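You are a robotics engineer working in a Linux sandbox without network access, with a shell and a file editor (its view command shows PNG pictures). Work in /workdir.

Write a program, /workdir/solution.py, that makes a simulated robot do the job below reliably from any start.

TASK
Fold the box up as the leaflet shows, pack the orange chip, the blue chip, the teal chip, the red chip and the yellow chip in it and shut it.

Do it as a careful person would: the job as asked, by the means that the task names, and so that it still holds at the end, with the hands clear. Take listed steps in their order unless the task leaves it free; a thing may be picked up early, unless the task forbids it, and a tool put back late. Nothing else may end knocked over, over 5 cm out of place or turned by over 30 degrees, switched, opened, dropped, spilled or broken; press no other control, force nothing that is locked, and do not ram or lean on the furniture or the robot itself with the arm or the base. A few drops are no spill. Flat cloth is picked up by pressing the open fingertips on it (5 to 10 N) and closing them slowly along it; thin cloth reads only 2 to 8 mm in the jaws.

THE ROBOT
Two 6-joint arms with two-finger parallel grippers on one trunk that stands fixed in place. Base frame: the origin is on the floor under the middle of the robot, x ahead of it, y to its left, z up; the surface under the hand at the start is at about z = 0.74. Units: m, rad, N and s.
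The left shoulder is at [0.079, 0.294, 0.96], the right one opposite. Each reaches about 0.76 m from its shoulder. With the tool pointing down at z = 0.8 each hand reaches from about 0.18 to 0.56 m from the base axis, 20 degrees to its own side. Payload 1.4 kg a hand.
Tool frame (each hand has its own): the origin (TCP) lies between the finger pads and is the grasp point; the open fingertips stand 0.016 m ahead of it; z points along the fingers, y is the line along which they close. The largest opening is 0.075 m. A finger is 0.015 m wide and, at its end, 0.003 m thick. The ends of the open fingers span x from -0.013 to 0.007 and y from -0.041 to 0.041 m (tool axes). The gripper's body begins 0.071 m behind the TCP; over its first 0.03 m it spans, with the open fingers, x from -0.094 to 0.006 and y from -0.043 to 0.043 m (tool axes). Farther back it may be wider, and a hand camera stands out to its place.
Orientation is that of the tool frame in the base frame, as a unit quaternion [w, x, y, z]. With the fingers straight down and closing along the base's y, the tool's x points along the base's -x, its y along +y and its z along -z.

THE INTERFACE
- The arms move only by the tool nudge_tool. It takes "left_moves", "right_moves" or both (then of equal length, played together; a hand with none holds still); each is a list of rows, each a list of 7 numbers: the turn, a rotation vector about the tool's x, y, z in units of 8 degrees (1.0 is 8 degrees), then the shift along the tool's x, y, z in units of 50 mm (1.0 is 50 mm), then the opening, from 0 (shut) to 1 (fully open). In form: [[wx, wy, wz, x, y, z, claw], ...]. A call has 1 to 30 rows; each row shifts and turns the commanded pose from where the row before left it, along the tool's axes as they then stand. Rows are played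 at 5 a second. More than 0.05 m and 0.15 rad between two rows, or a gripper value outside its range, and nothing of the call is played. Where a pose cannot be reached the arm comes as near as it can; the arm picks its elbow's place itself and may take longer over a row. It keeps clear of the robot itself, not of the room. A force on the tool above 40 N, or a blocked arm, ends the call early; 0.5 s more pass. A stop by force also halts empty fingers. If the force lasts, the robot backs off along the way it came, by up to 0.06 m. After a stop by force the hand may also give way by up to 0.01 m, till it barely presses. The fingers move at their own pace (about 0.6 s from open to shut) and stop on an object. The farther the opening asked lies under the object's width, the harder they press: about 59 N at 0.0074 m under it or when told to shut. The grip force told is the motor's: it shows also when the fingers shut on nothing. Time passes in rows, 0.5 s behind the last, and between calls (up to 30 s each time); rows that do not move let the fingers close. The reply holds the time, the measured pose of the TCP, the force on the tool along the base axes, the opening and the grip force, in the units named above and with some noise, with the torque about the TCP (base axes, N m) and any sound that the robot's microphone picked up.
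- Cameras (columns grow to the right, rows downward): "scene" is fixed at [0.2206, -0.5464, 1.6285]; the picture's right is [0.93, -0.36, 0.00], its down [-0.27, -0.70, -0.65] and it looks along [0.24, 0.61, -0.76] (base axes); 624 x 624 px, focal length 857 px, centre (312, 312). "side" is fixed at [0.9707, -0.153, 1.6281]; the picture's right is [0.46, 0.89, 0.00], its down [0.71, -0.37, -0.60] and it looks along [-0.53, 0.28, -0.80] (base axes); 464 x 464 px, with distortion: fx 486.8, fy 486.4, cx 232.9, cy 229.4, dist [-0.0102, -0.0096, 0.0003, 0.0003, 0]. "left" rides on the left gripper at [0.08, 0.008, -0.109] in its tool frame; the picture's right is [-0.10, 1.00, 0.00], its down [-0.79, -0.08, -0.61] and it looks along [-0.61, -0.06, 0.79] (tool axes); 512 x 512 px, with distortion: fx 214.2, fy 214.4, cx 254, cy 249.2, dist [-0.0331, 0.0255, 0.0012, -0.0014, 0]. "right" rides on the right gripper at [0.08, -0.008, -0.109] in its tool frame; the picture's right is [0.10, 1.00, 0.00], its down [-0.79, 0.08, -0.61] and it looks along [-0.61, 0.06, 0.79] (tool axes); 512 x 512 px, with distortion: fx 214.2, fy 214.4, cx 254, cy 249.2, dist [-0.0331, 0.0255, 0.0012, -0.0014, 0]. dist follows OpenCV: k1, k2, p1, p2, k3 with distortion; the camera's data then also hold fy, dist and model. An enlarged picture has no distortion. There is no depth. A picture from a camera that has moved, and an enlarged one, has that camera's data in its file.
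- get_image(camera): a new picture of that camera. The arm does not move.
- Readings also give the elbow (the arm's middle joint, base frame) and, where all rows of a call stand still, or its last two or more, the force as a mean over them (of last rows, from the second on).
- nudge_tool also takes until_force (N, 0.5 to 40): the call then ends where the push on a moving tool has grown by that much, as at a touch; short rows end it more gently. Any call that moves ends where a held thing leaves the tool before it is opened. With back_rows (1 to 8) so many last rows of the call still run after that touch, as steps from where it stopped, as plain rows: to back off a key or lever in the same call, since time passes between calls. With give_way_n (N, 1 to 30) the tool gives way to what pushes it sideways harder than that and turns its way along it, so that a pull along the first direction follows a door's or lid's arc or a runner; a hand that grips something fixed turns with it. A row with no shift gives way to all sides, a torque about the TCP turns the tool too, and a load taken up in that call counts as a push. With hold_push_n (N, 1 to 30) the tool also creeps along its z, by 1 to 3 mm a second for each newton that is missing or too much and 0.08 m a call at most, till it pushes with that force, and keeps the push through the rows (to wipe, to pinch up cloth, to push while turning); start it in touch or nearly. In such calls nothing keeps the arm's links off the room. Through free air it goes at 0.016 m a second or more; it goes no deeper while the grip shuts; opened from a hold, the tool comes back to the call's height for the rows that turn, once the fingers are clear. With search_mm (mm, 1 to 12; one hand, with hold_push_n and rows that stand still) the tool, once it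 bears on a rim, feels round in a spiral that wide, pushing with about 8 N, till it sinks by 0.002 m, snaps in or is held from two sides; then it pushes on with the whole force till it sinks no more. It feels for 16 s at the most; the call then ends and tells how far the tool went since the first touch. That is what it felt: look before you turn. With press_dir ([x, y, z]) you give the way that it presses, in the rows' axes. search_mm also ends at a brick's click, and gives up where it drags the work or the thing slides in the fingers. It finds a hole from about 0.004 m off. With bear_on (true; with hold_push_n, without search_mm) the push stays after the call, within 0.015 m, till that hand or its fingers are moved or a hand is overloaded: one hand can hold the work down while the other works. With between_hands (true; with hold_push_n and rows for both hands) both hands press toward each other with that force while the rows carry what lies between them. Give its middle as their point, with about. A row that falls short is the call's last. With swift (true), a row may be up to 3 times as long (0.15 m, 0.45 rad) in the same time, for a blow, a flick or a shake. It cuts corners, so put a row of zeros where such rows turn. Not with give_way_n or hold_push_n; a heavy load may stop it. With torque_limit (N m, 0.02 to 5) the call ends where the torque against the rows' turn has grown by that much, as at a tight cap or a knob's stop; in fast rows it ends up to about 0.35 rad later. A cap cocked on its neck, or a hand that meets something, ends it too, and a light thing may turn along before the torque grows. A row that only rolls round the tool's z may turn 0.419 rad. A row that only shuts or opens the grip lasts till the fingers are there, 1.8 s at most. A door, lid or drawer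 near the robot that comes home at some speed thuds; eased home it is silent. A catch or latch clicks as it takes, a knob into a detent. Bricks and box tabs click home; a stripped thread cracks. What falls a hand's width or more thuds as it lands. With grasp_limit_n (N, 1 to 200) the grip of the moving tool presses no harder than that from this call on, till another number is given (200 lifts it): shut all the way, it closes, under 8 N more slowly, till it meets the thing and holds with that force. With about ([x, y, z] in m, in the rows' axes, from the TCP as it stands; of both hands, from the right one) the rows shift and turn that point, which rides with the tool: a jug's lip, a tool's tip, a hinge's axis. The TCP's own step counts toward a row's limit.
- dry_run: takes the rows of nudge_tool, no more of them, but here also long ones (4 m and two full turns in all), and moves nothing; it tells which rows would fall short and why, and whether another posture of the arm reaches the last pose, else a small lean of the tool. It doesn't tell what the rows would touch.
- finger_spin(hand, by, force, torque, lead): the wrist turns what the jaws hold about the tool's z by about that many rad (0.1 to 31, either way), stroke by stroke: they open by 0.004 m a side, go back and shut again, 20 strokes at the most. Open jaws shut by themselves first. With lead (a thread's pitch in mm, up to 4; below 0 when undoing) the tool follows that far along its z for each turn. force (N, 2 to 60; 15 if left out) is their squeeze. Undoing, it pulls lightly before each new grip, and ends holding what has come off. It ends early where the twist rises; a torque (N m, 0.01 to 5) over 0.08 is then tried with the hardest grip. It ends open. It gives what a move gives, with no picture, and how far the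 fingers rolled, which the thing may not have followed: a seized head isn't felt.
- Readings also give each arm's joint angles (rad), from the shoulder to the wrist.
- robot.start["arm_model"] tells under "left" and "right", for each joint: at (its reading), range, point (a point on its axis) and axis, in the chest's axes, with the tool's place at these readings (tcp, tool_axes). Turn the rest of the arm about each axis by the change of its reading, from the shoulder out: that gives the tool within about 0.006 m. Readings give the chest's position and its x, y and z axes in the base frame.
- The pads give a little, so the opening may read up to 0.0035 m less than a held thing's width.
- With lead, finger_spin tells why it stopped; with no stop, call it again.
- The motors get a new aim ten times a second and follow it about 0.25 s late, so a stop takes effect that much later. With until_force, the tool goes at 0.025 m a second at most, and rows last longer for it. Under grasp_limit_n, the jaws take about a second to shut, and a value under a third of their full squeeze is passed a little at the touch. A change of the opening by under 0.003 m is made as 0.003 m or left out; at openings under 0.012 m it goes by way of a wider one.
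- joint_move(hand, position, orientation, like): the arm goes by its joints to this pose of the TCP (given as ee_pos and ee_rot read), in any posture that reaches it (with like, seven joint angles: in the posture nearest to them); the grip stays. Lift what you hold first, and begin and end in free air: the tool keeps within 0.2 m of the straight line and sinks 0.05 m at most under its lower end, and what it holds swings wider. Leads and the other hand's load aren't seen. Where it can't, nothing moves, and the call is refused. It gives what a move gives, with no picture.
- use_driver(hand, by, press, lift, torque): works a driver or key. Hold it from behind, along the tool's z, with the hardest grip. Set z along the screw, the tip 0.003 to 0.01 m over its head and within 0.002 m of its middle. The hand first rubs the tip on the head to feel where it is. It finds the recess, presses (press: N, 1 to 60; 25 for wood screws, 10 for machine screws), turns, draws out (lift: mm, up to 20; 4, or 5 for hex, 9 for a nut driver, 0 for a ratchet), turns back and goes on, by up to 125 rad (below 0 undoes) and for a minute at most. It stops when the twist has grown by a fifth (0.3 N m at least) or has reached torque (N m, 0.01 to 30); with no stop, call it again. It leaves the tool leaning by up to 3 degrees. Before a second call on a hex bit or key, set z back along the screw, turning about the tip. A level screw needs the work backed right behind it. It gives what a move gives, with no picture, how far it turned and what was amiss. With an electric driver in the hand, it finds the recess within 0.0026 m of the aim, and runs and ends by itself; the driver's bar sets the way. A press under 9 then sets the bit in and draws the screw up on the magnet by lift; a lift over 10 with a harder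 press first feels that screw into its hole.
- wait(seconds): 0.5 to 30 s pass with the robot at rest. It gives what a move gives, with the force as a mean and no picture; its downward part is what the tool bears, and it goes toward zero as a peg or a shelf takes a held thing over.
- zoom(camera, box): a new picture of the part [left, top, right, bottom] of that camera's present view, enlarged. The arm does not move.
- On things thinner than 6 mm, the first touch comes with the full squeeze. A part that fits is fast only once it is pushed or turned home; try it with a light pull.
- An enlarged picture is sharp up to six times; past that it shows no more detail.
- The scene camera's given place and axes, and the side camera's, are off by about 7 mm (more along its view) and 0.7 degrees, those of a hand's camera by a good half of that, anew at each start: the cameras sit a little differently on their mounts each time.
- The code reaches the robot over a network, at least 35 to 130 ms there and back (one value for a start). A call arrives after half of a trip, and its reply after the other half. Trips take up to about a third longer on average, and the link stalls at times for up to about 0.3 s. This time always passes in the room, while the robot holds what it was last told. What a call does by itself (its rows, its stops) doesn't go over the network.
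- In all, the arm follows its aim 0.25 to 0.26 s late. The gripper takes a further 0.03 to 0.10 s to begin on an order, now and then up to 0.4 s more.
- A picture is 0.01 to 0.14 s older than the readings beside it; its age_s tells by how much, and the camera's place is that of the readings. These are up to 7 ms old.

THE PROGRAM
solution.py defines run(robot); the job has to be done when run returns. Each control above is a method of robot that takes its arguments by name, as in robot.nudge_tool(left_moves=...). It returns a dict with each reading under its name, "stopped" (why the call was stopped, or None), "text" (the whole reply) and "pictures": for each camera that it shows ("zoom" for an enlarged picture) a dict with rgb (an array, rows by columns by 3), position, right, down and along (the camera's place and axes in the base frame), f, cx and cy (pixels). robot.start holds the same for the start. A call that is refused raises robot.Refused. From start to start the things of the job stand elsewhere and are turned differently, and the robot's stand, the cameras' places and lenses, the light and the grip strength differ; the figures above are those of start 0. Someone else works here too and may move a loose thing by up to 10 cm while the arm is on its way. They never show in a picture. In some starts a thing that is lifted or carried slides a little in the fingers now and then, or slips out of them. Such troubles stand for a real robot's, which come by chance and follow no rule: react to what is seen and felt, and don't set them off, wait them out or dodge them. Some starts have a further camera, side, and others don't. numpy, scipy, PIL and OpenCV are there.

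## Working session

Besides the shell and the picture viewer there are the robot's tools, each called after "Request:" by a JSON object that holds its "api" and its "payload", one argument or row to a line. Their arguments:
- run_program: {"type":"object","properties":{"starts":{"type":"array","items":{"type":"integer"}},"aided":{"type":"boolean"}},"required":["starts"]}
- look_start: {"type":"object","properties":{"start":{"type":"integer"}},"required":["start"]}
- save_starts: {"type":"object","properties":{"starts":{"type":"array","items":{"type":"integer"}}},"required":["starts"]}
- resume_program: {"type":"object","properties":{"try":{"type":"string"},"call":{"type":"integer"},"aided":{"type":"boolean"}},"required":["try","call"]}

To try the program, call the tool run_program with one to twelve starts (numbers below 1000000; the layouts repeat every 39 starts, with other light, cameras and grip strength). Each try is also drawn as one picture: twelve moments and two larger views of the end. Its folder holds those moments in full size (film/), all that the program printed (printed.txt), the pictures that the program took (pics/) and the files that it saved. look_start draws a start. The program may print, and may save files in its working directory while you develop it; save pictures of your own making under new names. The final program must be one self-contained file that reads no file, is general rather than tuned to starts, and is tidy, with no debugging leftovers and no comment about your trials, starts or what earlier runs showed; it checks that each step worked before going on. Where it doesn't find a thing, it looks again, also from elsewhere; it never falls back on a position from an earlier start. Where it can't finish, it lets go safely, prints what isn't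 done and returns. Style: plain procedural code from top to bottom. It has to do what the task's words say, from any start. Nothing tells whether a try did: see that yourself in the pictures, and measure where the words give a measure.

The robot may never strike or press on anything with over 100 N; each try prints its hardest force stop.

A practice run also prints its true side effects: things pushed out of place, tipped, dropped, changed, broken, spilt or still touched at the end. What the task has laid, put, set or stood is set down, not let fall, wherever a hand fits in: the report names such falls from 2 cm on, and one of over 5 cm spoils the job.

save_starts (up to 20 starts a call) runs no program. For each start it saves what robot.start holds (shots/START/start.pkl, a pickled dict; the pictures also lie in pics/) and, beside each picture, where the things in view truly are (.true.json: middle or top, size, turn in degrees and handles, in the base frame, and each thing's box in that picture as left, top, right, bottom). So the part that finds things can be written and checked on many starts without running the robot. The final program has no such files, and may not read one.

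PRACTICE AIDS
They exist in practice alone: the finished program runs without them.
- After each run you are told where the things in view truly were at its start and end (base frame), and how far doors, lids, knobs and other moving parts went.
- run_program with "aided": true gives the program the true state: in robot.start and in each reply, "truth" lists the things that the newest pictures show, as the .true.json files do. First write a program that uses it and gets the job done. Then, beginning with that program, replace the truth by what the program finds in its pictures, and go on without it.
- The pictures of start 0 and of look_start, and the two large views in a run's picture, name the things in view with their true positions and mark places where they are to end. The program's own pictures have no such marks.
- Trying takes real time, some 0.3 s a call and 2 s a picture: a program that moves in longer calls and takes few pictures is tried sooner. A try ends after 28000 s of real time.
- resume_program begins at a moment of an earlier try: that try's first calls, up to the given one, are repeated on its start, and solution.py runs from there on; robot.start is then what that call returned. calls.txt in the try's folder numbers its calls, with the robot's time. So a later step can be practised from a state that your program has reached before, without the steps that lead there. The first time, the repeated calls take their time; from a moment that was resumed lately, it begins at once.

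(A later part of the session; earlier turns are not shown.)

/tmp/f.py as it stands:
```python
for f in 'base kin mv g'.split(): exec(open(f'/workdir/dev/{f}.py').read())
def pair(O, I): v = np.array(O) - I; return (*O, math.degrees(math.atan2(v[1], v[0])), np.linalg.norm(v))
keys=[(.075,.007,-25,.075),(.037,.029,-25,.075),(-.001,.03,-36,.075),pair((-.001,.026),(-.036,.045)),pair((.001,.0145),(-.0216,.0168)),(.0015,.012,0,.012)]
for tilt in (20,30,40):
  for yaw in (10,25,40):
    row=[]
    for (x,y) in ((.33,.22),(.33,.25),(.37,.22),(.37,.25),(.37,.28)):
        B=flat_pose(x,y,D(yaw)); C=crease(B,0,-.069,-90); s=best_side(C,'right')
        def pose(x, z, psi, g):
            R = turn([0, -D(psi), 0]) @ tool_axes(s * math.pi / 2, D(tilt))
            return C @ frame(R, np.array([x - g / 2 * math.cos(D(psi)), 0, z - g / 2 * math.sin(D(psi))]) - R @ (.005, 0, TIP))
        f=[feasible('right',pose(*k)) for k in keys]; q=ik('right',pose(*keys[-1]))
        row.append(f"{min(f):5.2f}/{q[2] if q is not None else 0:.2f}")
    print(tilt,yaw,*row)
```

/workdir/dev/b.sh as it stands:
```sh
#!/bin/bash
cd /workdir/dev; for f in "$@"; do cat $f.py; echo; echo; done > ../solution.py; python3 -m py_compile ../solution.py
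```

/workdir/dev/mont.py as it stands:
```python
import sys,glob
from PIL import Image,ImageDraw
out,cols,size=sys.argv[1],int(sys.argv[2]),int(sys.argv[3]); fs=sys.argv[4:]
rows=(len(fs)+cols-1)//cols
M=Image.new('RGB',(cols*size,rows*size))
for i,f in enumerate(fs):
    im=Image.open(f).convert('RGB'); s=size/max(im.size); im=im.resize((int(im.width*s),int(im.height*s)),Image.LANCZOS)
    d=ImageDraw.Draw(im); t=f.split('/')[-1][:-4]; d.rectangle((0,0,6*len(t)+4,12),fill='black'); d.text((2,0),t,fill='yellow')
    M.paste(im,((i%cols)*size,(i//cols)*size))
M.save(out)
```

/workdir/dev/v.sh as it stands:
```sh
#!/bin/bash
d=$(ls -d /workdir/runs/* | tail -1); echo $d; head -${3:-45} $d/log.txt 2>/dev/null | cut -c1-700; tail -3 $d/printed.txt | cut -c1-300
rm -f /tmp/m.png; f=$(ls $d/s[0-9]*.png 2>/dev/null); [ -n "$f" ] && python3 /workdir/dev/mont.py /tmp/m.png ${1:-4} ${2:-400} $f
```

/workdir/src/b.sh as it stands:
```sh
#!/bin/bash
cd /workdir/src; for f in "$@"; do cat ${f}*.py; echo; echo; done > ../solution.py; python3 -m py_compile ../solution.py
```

Request:
{"api": "resume_program", "payload": {
  "try": "runs/079_start35",
  "call": 555,
  "aided": true
}}

```text
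start 35: the program crashed; ended at 954 s after 0 calls; force stops 2, the hardest at 43 N; side effects: none; picture: runs/080_start35/film.png
truly, at the start (base frame, m): box middle [0.501, 0.303, 0.741], turned 7.0 degrees; orange chip middle [0.437, 0.019, 0.757], turned -82.0 degrees; box inside top [0.501, 0.305, 0.743], turned 7.0 degrees; blue chip middle [0.488, -0.067, 0.757], turned -87.0 degrees; teal chip middle [0.525, 0.026, 0.757], turned -85.0 degrees; red chip middle [0.576, -0.06, 0.757], turned -81.0 degrees; yellow chip middle [0.613, 0.034, 0.757], turned -88.0 degrees; box left front ear middle [0.395, 0.194, 0.741], turned to -0.0 degrees (shut 90.0, open 0.0); box left side middle [0.383, 0.288, 0.741], turned to 0.0 degrees (shut 90.0, open 0.0); blue work shorts middle [0.499, -0.519, 0.773], its own corners (two of the hem, then the upper outer ends) [[0.453, -0.509, 0.741], [0.462, -0.638, 0.741], [0.567, -0.637, 0.746], [0.592, -0.489, 0.742]], the middle of its top edge [0.519, -0.595, 0.741], 18% lying open; box left back ear middle [0.371, 0.378, 0.741], turned to 0.0 degrees (shut 90.0, open 0.0); box front wall middle [0.513, 0.212, 0.741], turned to -0.0 degrees (shut 90.0, open 0.0); box wall top middle [0.516, 0.187, 0.741], turned to -0.0 degrees (shut 90.0, open 0.0); box inner wall middle [0.519, 0.161, 0.741], turned to 0.0 degrees (shut 90.0, open 0.0); box back wall middle [0.489, 0.394, 0.741], turned to -0.0 degrees (shut 90.0, open 0.0); box left lid wing middle [0.369, 0.469, 0.741], turned to 0.0 degrees (shut 90.0, open 0.0)
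truly, at the end (base frame, m): box middle [0.36, 0.223, 0.742], turned 20.0 degrees; orange chip middle [0.437, 0.019, 0.757], turned -82.0 degrees; box inside top [0.359, 0.225, 0.743], turned 20.0 degrees; blue chip middle [0.488, -0.067, 0.757], turned -87.0 degrees; teal chip middle [0.525, 0.026, 0.757], turned -85.0 degrees; red chip middle [0.576, -0.06, 0.757], turned -81.0 degrees; yellow chip middle [0.613, 0.034, 0.757], turned -88.0 degrees; box inner wall middle [0.381, 0.165, 0.767], turned to 108.0 degrees (shut 90.0, open 0.0); box wall top middle [0.383, 0.161, 0.788], turned to 70.0 degrees (shut 90.0, open 0.0); box front wall middle [0.384, 0.158, 0.764], turned to 89.7 degrees (shut 90.0, open 0.0); box back wall middle [0.328, 0.309, 0.741], turned to -0.0 degrees (shut 90.0, open 0.0); box left back ear middle [0.268, 0.263, 0.765], turned to 82.2 degrees (shut 90.0, open 0.0); box left side middle [0.269, 0.189, 0.764], turned to 88.3 degrees (shut 90.0, open 0.0); box right back ear middle [0.404, 0.312, 0.765], turned to 83.4 degrees (shut 90.0, open 0.0); box left front ear middle [0.318, 0.138, 0.765], turned to 89.6 degrees (shut 90.0, open 0.0); box right side middle [0.451, 0.257, 0.764], turned to 88.3 degrees (shut 90.0, open 0.0)
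truly, parts that move: box left front ear turns from 90 (shut) to 0 (open) degrees: -0 at the start, -6.2 to 141.1 on the way, 89.6 at the end; box left side turns from 90 (shut) to 0 (open) degrees: 0 at the start, 0 to 137.4 on the way, 88.3 at the end; box left back ear turns from 90 (shut) to 0 (open) degrees: 0 at the start, -6.2 to 139.9 on the way, 82.2 at the end; box front wall turns from 90 (shut) to 0 (open) degrees: -0 at the start, -0.1 to 96.1 on the way, 89.7 at the end; box wall top turns from 90 (shut) to 0 (open) degrees: -0 at the start, -0.1 to 119.3 on the way, 70 at the end; box inner wall turns from 90 (shut) to 0 (open) degrees: 0 at the start, -1.3 to 110.1 on the way, 108 at the end; box back wall turns from 90 (shut) to 0 (open) degrees: -0 at the start, -3.4 to 0.4 on the way, -0 at the end; box left lid wing turns from 90 (shut) to 0 (open) degrees: 0 at the start, 0 to 0.6 on the way, 0.5 at the end
Traceback (most recent call last):
  File "solution.py", line 1164, in run
    wake(robot); DEV["step"] = DEV["resume"]
    ~~~~^^^^^^^
  File "solution.py", line 1127, in wake
    spy = Spy(robot); absorb(robot.start); _wake(spy)
                                           ~~~~~^^^^^
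  File "solution.py", line 400, in wake
    mount = inverse(read_pose(hand)) @ camera_pose(robot.start["pictures"][hand])
                                                   ~~~~~~~~~~~~~~~~~~~~~~~^^^^^^
KeyError: 'left'
```

```bash
cd /workdir/dev; ./v.sh 3 400
```

```text
/workdir/runs/080_start35
    mount = inverse(read_pose(hand)) @ camera_pose(robot.start["pictures"][hand])
                                                   ~~~~~~~~~~~~~~~~~~~~~~~^^^^^^
KeyError: 'left'
```

```bash
cd /workdir/src; sed -i 's/spy = Spy(robot); absorb(robot.start); _wake(spy)/spy = Spy(robot); absorb(robot.start); NOW["robot"] = spy\n    if robot.start["time"] == 0: _wake(spy)/' z_dev.py; ./b.sh a_ b_ c_cam d_ e_ y_truth z_ x1
```

```text
(no output)
```

Request:
{"api": "resume_program", "payload": {
  "try": "runs/079_start35",
  "call": 555,
  "aided": true
}}

```text
start 35: the program ran to its end; ended at 972 s after 15 calls; force stops 0; side effects: none; picture: runs/081_start35/film.png
truly, at the start (base frame, m): box middle [0.501, 0.303, 0.741], turned 7.0 degrees; orange chip middle [0.437, 0.019, 0.757], turned -82.0 degrees; box inside top [0.501, 0.305, 0.743], turned 7.0 degrees; blue chip middle [0.488, -0.067, 0.757], turned -87.0 degrees; teal chip middle [0.525, 0.026, 0.757], turned -85.0 degrees; red chip middle [0.576, -0.06, 0.757], turned -81.0 degrees; yellow chip middle [0.613, 0.034, 0.757], turned -88.0 degrees; box left front ear middle [0.395, 0.194, 0.741], turned to -0.0 degrees (shut 90.0, open 0.0); box left side middle [0.383, 0.288, 0.741], turned to 0.0 degrees (shut 90.0, open 0.0); blue work shorts middle [0.499, -0.519, 0.773], its own corners (two of the hem, then the upper outer ends) [[0.453, -0.509, 0.741], [0.462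, -0.638, 0.741], [0.567, -0.637, 0.746], [0.592, -0.489, 0.742]], the middle of its top edge [0.519, -0.595, 0.741], 18% lying open; box left back ear middle [0.371, 0.378, 0.741], turned to 0.0 degrees (shut 90.0, open 0.0); box front wall middle [0.513, 0.212, 0.741], turned to -0.0 degrees (shut 90.0, open 0.0); box wall top middle [0.516, 0.187, 0.741], turned to -0.0 degrees (shut 90.0, open 0.0); box inner wall middle [0.519, 0.161, 0.741], turned to 0.0 degrees (shut 90.0, open 0.0); box back wall middle [0.489, 0.394, 0.741], turned to -0.0 degrees (shut 90.0, open 0.0); box left lid wing middle [0.369, 0.469, 0.741], turned to 0.0 degrees (shut 90.0, open 0.0)
truly, at the end (base frame, m): box middle [0.359, 0.224, 0.742], turned 20.0 degrees; orange chip middle [0.437, 0.019, 0.757], turned -82.0 degrees; box inside top [0.359, 0.226, 0.743], turned 20.0 degrees; blue chip middle [0.488, -0.067, 0.757], turned -87.0 degrees; teal chip middle [0.525, 0.026, 0.757], turned -85.0 degrees; red chip middle [0.576, -0.06, 0.757], turned -81.0 degrees; yellow chip middle [0.613, 0.034, 0.757], turned -88.0 degrees; box inner wall middle [0.381, 0.166, 0.766], turned to 98.4 degrees (shut 90.0, open 0.0); box front wall middle [0.383, 0.159, 0.764], turned to 89.4 degrees (shut 90.0, open 0.0); box wall top middle [0.382, 0.162, 0.787], turned to 80.5 degrees (shut 90.0, open 0.0); box left front ear middle [0.318, 0.139, 0.765], turned to 89.6 degrees (shut 90.0, open 0.0); box right side middle [0.45, 0.258, 0.764], turned to 88.7 degrees (shut 90.0, open 0.0); box left side middle [0.268, 0.191, 0.764], turned to 88.7 degrees (shut 90.0, open 0.0); box right back ear middle [0.403, 0.314, 0.764], turned to 83.4 degrees (shut 90.0, open 0.0); box left back ear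 middle [0.268, 0.264, 0.764], turned to 82.2 degrees (shut 90.0, open 0.0); box back wall middle [0.327, 0.31, 0.742], turned to -0.0 degrees (shut 90.0, open 0.0)
truly, parts that move: box left front ear turns from 90 (shut) to 0 (open) degrees: -0 at the start, -0 to 89.6 on the way, 89.6 at the end; box left side turns from 90 (shut) to 0 (open) degrees: 0 at the start, 0 to 88.7 on the way, 88.7 at the end; box left back ear turns from 90 (shut) to 0 (open) degrees: 0 at the start, 0 to 82.2 on the way, 82.2 at the end; box front wall turns from 90 (shut) to 0 (open) degrees: -0 at the start, -0 to 90 on the way, 89.4 at the end; box wall top turns from 90 (shut) to 0 (open) degrees: -0 at the start, -0 to 80.5 on the way, 80.5 at the end; box inner wall turns from 90 (shut) to 0 (open) degrees: 0 at the start, 0 to 110.6 on the way, 98.4 at the end; box back wall turns from 90 (shut) to 0 (open) degrees: -0 at the start, -0.4 to -0 on the way, -0 at the end; box left lid wing turns from 90 (shut) to 0 (open) degrees: 0 at the start, 0 to 0 on the way, 0 at the end
```

```bash
cd /workdir/dev; ./v.sh 3 400
```

```text
/workdir/runs/081_start35
inexact resume
455  ['front wall 90', 'wall top 70', 'inner wall 108'] at [0.36  0.223] 20  fw=90 wt=70 iw=108 rs=88 rfe=74 rbe=83 ls=88 lfe=90 lbe=82
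   in I [-17.3  26.8] O [12.9 26.8] psi 0 F [-0.  8.] 3 G 0 g30.2 89.7 70.0 108.0 
   14 I [-5.  25.7] O [ 3.6 25.7] psi 0 F [-0.  7.] 3 G 28 g8.6 90.0 69.4 110.6 
   10 I [-5.  24.4] O [ 3.8 24.4] psi 0 F [-1. 19.] 21 G 29 g8.8 90.0 70.5 109.6 
   > 461 heard: click, click
   20 I [-6.3 22.8] O [ 2.5 22.8] psi 0 F [-2. 27.] 29 G 30 g8.8 89.9 80.0 100.5 
   26 I [-7.7 19.4] O [ 1.1 19.3] psi 0 F [-1. 28.] 32 G 30 g8.8 89.9 80.2 100.3 
   open I [-12.8  18.3] O [ 7.2 18.2] psi 0 F [-0.  0.] -2 G 0 g20.0 89.4 80.5 98.4 
```

```bash
cd /workdir; ls; wc -l src/*.py; cat src/b.sh
```

```text
__pycache__
dev
pics
runs
shots
solution.py
src
start0
  153 src/a_geom.py
  220 src/b_arm.py
  142 src/c_cam.py
  351 src/d_fold.py
  168 src/e_pack.py
   13 src/x1.py
   31 src/y_truth.py
   84 src/z_dev.py
 1162 total
#!/bin/bash
cd /workdir/src; for f in "$@"; do cat ${f}*.py; echo; echo; done > ../solution.py; python3 -m py_compile ../solution.py
```

```bash
cd /workdir/src; cat a_geom.py b_arm.py
```

```text
"""Fold a roll-end mailer from its flat blank, pack five chips in it and shut it.

Poses are 4x4 matrices in the base frame; lengths are in m and angles in rad unless they pass through D().
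The box's own frame has x to its right, y toward the lid and its origin in the middle of its floor.
"""
import math
import re

import cv2
import numpy as np
from scipy.optimize import least_squares
from scipy.spatial.transform import Rotation

D = math.radians
UP = np.array([0.0, 0.0, 1.0])
TABLE = 0.74
CARD = 0.003
TIP = 0.016
OPEN = 0.075


class Blocked(Exception):
    """A move was out of reach or ended early."""


class Stuck(Exception):
    """A step did not work, also when it was tried again."""


# ---------------------------------------------------------------- geometry

def unit(v):
    v = np.asarray(v, float)
    return v / np.linalg.norm(v)


def wrap(angle):
    return (angle + math.pi) % (2 * math.pi) - math.pi


def turn(vec):
    return cv2.Rodrigues(np.asarray(vec, float))[0]


def turn_of(R):
    return Rotation.from_matrix(R).as_rotvec()


def frame(R=np.eye(3), p=(0, 0, 0)):
    T = np.eye(4)
    T[:3, :3], T[:3, 3] = R, p
    return T


def inverse(T):
    return frame(T[:3, :3].T, -T[:3, :3].T @ T[:3, 3])


def apply(T, points):
    return np.asarray(points, float) @ T[:3, :3].T + T[:3, 3]


def twist(x):
    return frame(turn(x[:3]), x[3:6])


def twist_of(T):
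    return np.r_[turn_of(T[:3, :3]), T[:3, 3]]


def shifted(T, v):
    return frame(T[:3, :3], T[:3, 3] + v)


def lifted(T, dz):
    return shifted(T, dz * UP)


def hinge(point, axis, angle):
    R = turn(np.asarray(axis, float) * angle)
    return frame(R, point - R @ point)


def flat_pose(x, y, yaw, z=TABLE + CARD / 2):
    return frame(turn(UP * yaw), (x, y, z))


def yaw_of(T):
    return math.atan2(T[1, 0], T[0, 0])


def tool_axes(heading, pitch=0.0, lean=0.0):
    """Fingers down with the camera looking toward heading; pitch swings the tips that way, lean to its left."""
    return turn(UP * heading) @ turn([lean, 0, 0]) @ turn([0, -pitch, 0]) @ np.diag([-1.0, 1, -1])


def tip_at(point, R, tip=(0.004, 0, TIP)):
    """The tool pose with axes R that has the given point of the tool at point."""
    return frame(R, point - R @ tip)


# ---------------------------------------------------------------- the blank

def make_panels():
    """name: (parent, point on the crease, crease axis, outline), for the flat blank."""
    def whole(half):
        return half + [(-x, y) for x, y in half[::-1]]

    def own(s, points):
        return [(s * x, y) for x, y in points][::s]

    panels = {
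        "floor": (None, (0, 0), (1, 0), whole([(96.5, -69), (96.5, 69)])),
        "front wall": ("floor", (0, -69), (-1, 0), whole([(97.9, -114.2), (97.9, -76), (96.5, -69)])),
        "wall top": ("front wall", (0, -114.2), (-1, 0), whole([(93.3, -120.9), (93.6, -114.2)])),
        "inner wall": ("wall top", (0, -120.9), (-1, 0),
                       whole([(35.2, -162.5), (37, -165.5), (68.8, -165.5), (70.6, -162.5), (90.9, -162.5), (93.3, -120.9)])),
        "back wall": ("floor", (0, 69), (1, 0), whole([(96.5, 69), (96.5, 114)])),
        "lid": ("back wall", (0, 114), (1, 0), whole([(92.5, 114), (92.5, 242.2)])),
        "flap": ("lid", (0, 242.2), (1, 0), whole([(87.3, 242.2), (75.8, 278.8)])),
    }
    for tag, s in (("right", 1), ("left", -1)):
        panels[tag + " side"] = ("floor", (s * 96.5, 0), (0, -s),
                                 own(s, [(96.5, -65.8), (141.5, -65.8), (141.5, 65.8), (96.5, 65.8)]))
        panels[tag + " front ear"] = (tag + " side", (s * 119.6, -65.6), (-1, 0),
                                      own(s, [(99.8, -123.4), (129.4, -123.4), (139.4, -103.8), (139.4, -65.6), (99.8, -65.6)]))
        panels[tag + " back ear"] = (tag + " side", (s * 119.6, 65.6), (1, 0),
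                                     own(s, [(99.8, 65.6), (139.6, 65.6), (139.6, 98.1), (129.6, 117.9), (99.8, 117.9)]))
        panels[tag + " wing"] = ("lid", (s * 92.3, 190), (0, -s),
                                 own(s, [(92.3, 120.2), (99, 121.7), (106.5, 127), (114.1, 135), (129.3, 162.1), (129.3, 221.1), (92.3, 235.5)]))
    return {name: (parent, np.r_[point, 0] / 1000, np.r_[axis, 0.0], np.array(outline) / 1000)
            for name, (parent, point, axis, outline) in panels.items()}


PANELS = make_panels()
NAMES = list(PANELS)
OUTLINE = np.array([(x, y, 0) for panel in PANELS.values() for x, y in panel[3]])
MIDDLE = np.array([0, 0.057, 0])
BOX = {"pose": None, "angles": dict.fromkeys(NAMES[1:], 0.0)}


def panel_frames(pose, angles):
    """For each panel, the map from flat-blank coordinates to the frame that pose is given in; angles in degrees."""
    frames = {}
    for name, (parent, point, axis, _) in PANELS.items():
        frames[name] = pose if parent is None else frames[parent] @ hinge(point, axis, D(angles.get(name, 0)))
    return frames


def crease_frame(name, pose):
    """A frame on the table at this panel's crease, with x pointing out over the panel."""
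    _, point, axis, _ = PANELS[name]
    return pose @ frame(turn(UP * math.atan2(axis[0], -axis[1])), point)
# ---------------------------------------------------------------- the arms

SHOULDER = {"left": np.array([0.06, 0.3, 0.96]), "right": np.array([0.06, -0.3, 0.96])}
LOW = np.array([-2.55, -1.5, 0.12, -1.52, 0.06, -2.04])
HIGH = np.array([2.55, 2.03, 3.03, 1.52, 3.08, 2.04])
# An arm at the joint angles HOME, from its shoulder: a point on each axis with that axis, and the tool.
HOME = np.array([0, 0, 1, 1, 1, 0]) * math.pi / 2
JOINTS = np.array([[[0, 0, 0], [0, 0, -1]], [[0.02, 0, 0], [0, 1, 0]], [[0.02, 0, 0.264], [0, 1, 0]],
                   [[0.265, 0, 0.324], [0, 1, 0]], [[0.265, 0, 0.25], [1, 0, 0]], [[0.265, 0, 0.25], [0, 0, 1]]])
TOOL = frame(np.diag([-1.0, 1, -1]), (0.221, 0, 0.0837))
# Give per N m of each joint: of its motor, which the readings show, and of its gear, which they do not.
SOFT = np.array([0.0038, 0.0035, 0.005, 0.06, 0.057, 0.1])
SAG = np.radians([0, 0.04, 0.1, 0.6, 0.4, 0])
PARK = {"left": frame(tool_axes(0.6, 0.4), (0.33, 0.52, 0.95)), "right": frame(tool_axes(0, 0.4), (0.36, -0.3, 0.95))}
NOW = {}
ARMS = {}


def fk(hand, q):
    """The tool pose for six joint angles, and each joint's point and axis."""
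    T, joints = frame(p=SHOULDER[hand]), []
    for (point, axis), angle in zip(JOINTS, q - HOME):
        joints.append((apply(T, point), T[:3, :3] @ axis))
        T = T @ hinge(point, axis, angle)
    return T @ TOOL, joints


def ik(hand, T):
    """Joint angles for a tool pose, elbow up; None where it is too far."""
    w = apply(T, (-0.044, 0, -0.1663)) - SHOULDER[hand]
    azimuth = math.atan2(w[1], w[0])
    R = turn(UP * -azimuth) @ T[:3, :3]
    pitch, lean = math.atan2(R[0, 2], -R[2, 2]), math.asin(np.clip(R[1, 2], -1, 1))
    x, z = math.hypot(w[0], w[1]) - 0.02 - 0.074 * math.sin(pitch), w[2] + 0.074 * math.cos(pitch)
    upper, fore, kink = 0.264, math.hypot(0.245, 0.06), math.atan2(0.06, 0.245)
    c = (x * x + z * z - upper ** 2 - fore ** 2) / (2 * upper * fore)
    if abs(c) >= 1:
        return None
    bend = math.acos(c)
    shoulder = math.atan2(x, z) - math.atan2(fore * math.sin(bend), upper + fore * math.cos(bend))
    rest = turn([-lean, 0, 0]) @ turn([0, pitch, 0]) @ R
    return np.array([-azimuth, shoulder, bend + kink, math.pi - pitch - shoulder - bend - kink, math.pi / 2 + lean,
                     math.atan2(-rest[0, 1], rest[1, 1])])


def sag(T, joints):
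    """How far the arm's own weight bends its gears."""
    points, axes = np.array(joints).transpose(1, 0, 2)
    masses = [(1.47, (points[1] + points[2]) / 2, 2), (0.98, (points[2] + points[3]) / 2, 3), (0.87, points[4], 4),
              (0.7, apply(T, (-0.04, 0, -0.1)), 6)]
    levers = np.array([sum(kg * (p - points[j]) for kg, p, borne_by in masses if j < borne_by) for j in range(6)])
    return -9.81 * SAG * (axes[:, 0] * levers[:, 1] - axes[:, 1] * levers[:, 0])


def margin(hand, T):
    """How far, in rad, the pose lies inside the joints' ranges."""
    q = ik(hand, T)
    return -9 if q is None else min((q - LOW).min(), (HIGH - q).min())


def radial(hand, point):
    return math.atan2(*(point - SHOULDER[hand])[1::-1])


def radius(hand, point):
    return np.linalg.norm((point - SHOULDER[hand])[:2])


def read_pose(hand):
    w, x, y, z = NOW["reply"][hand + "_ee_rot"]
    return frame(Rotation.from_quat([x, y, z, w]).as_matrix(), NOW["reply"][hand + "_ee_pos"])


def read_gap(hand):
    return NOW["reply"][hand + "_finger_gap"]


def read_grip(hand):
    return NOW["reply"][hand + "_grip_force"]


def true_pose(hand):
    """Where the tool really is, by its readings, the calibration and the load that the motors show."""
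    arm = ARMS[hand]
    q = ik(hand, read_pose(hand))
    bent = SAG / SOFT * (q - ik(hand, arm["aim"]) + arm["bias"])
    return arm["shift"] @ fk(hand, q + arm["offsets"] + sag(*fk(hand, q)) + bent)[0]


def aim_for(hand, T, load=None):
    """The command that puts the real tool at T while it bears load: (force on the tool, its point in the tool)."""
    arm = ARMS[hand]
    q = ik(hand, inverse(arm["shift"]) @ T)
    if q is not None:
        pose, joints = fk(hand, q)
        q = q - arm["offsets"] - sag(pose, joints) + arm["trim"]
        if load is not None:
            q -= (SOFT + SAG) * [np.cross(apply(pose, load[1]) - point, load[0]) @ axis for point, axis in joints]
    if q is None or (q < LOW).any() or (q > HIGH).any() or ik(hand, fk(hand, q)[0]) is None:
        raise Blocked(f"the {hand} hand cannot reach {T[:3, 3].round(2)}")
    return fk(hand, q)[0]


def between(hand, a, b, step, swing):
    """Poses from a to b on a straight line, turning the way the joints would."""
    qa, qb = ik(hand, a), ik(hand, b)
    n = max(1, math.ceil(np.linalg.norm(b[:3, 3] - a[:3, 3]) / step), math.ceil(np.linalg.norm(turn_of(a[:3, :3].T @ b[:3, :3])) / swing))
    if n > 3:
        n = max(n, math.ceil(abs(qb - qa).max() / swing))
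    while True:
        poses = [frame(fk(hand, qa + (qb - qa) * t)[0][:3, :3], a[:3, 3] + (b[:3, 3] - a[:3, 3]) * t) for t in np.arange(1, n + 1) / n]
        if all(np.linalg.norm(turn_of(p[:3, :3].T @ q[:3, :3])) < 0.148 for p, q in zip([a] + poses, poses)):
            return poses
        n += 1


def rows_for(start, path):
    rows = []
    for pose, gap in path:
        d = twist_of(inverse(start) @ pose)
        rows.append([*map(float, d[:3] / D(8)), *map(float, d[3:] / 0.05), float(np.clip(gap / OPEN, 0, 1))])
        start = pose
    return rows


def move(hand, poses, gap=None, load=None, step=0.03, swing=0.12, holding=False, **options):
    """Take the real tool through poses; gap and load hold for all of them or are given for each."""
    arm = ARMS[hand]
    poses = [poses] if isinstance(poses, np.ndarray) else poses
    gaps = np.broadcast_to(arm["gap"] if gap is None else gap, len(poses))
    loads = load if isinstance(load, list) else [load] * len(poses)
    path, last, last_gap = [], arm["aim"], gaps[0]
    for pose, gap, load in zip(poses, gaps, loads):
        part = between(hand, last, aim_for(hand, pose, load), step, swing)
        path += zip(part, np.linspace(last_gap, gap, len(part) + 1)[1:])
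        last, last_gap = part[-1], gap
    slips = 0
    while path:
        reply = NOW["reply"] = NOW["robot"].nudge_tool(**{hand + "_moves": rows_for(arm["aim"], path[:30])}, **options)
        NOW["clicks"] += reply["text"].count("click")
        arm["aim"], arm["gap"] = path[:30][-1]
        stopped = reply["stopped"] or ("out of reach" if "out of reach" in reply["text"] else "")
        if not stopped:
            path = path[30:]
            continue
        arm["aim"] = read_pose(hand)
        slips += 1
        # Card that slides between the fingers ends a call too, which matters only when something is carried.
        if holding or slips > 8 or "held thing" not in stopped:
            arm["gap"] = min(read_gap(hand), OPEN) if read_grip(hand) < 15 else 0
            raise Blocked(stopped)
        row = re.search(r"row (\d+)", stopped)
        path = path[min(int(row[1]) if row else 30, len(path)) - 1:]
        path = [(pose, path[0][1]) for pose in between(hand, arm["aim"], path[0][0], step, swing)] + path[1:]


def can_go(hand, poses):
    """Whether the hand gets through these poses within its reach and clear of the robot."""
    try:
        aims = [ARMS[hand]["aim"]] + [aim_for(hand, T) for T in poses]
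    except Blocked:
        return False
    path = [(pose, OPEN) for a, b in zip(aims, aims[1:]) for pose in between(hand, a, b, 0.05, 0.14)[::-3][::-1]]
    try:
        return "short" not in NOW["robot"].dry_run(**{hand + "_moves": rows_for(aims[0], path)})["text"]
    except NOW["robot"].Refused:
        return False


def settle(hand, T, gap=None, **options):
    """Go to T in free air and trim away the error that the joints' friction leaves."""
    arm = ARMS[hand]
    arm["trim"] = arm["bias"]
    move(hand, [T] * 2, gap, **options)
    arm["trim"] = np.clip(ik(hand, arm["aim"]) - ik(hand, read_pose(hand)), -0.03, 0.03)
    arm["bias"] = 0.7 * arm["bias"] + 0.3 * arm["trim"]


def correct(hand, T, gain):
    """Trim the next commands by a share of the way that is still missing to T."""
    arm = ARMS[hand]
    error = ik(hand, inverse(arm["shift"]) @ T) - ik(hand, inverse(arm["shift"]) @ true_pose(hand))
    most = np.array([0.02, 0.02, 0.025, 0.12, 0.12, 0.05])
    arm["trim"] = np.clip(arm["trim"] + gain * error, -most, most)


def rise(hand, height=0.085):
    """Go straight up until the fingertips are this high above the table, tipping the hand out where reach asks for it."""
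    T = true_pose(hand)
    dz = TABLE + TIP + height - T[2, 3]
    if dz > 0.003:
        axis = np.cross(T[:3, 3] - SHOULDER[hand], UP)
        tipped = [lifted(frame(turn(unit(axis) * a) @ T[:3, :3], T[:3, 3]), dz) for a in (0, 0.15, 0.3, 0.45)]
        move(hand, next((U for U in tipped if margin(hand, U) > 0.1), tipped[0]))


def hover(hand, T, gap=None, height=0.085):
    """Rise to the travelling height and go over T."""
    rise(hand, height)
    move(hand, lifted(T, max(0, TABLE + TIP + height - T[2, 3])), gap)


def park(hand, height=0.12):
    rise(hand, height)
    move(hand, PARK[hand])


def let_go(hand):
    """Open the fingers, take the load off the hand and lift it."""
    ARMS[hand]["trim"] = ARMS[hand]["bias"]
    for _ in range(3):
        try:
            move(hand, [lifted(true_pose(hand), 0.003)] * 2, min(read_gap(hand) + 0.014, OPEN), grasp_limit_n=200)
            return rise(hand)
        except Blocked:
            continue


def wait(seconds):
    NOW["reply"] = NOW["robot"].wait(seconds=seconds)
```

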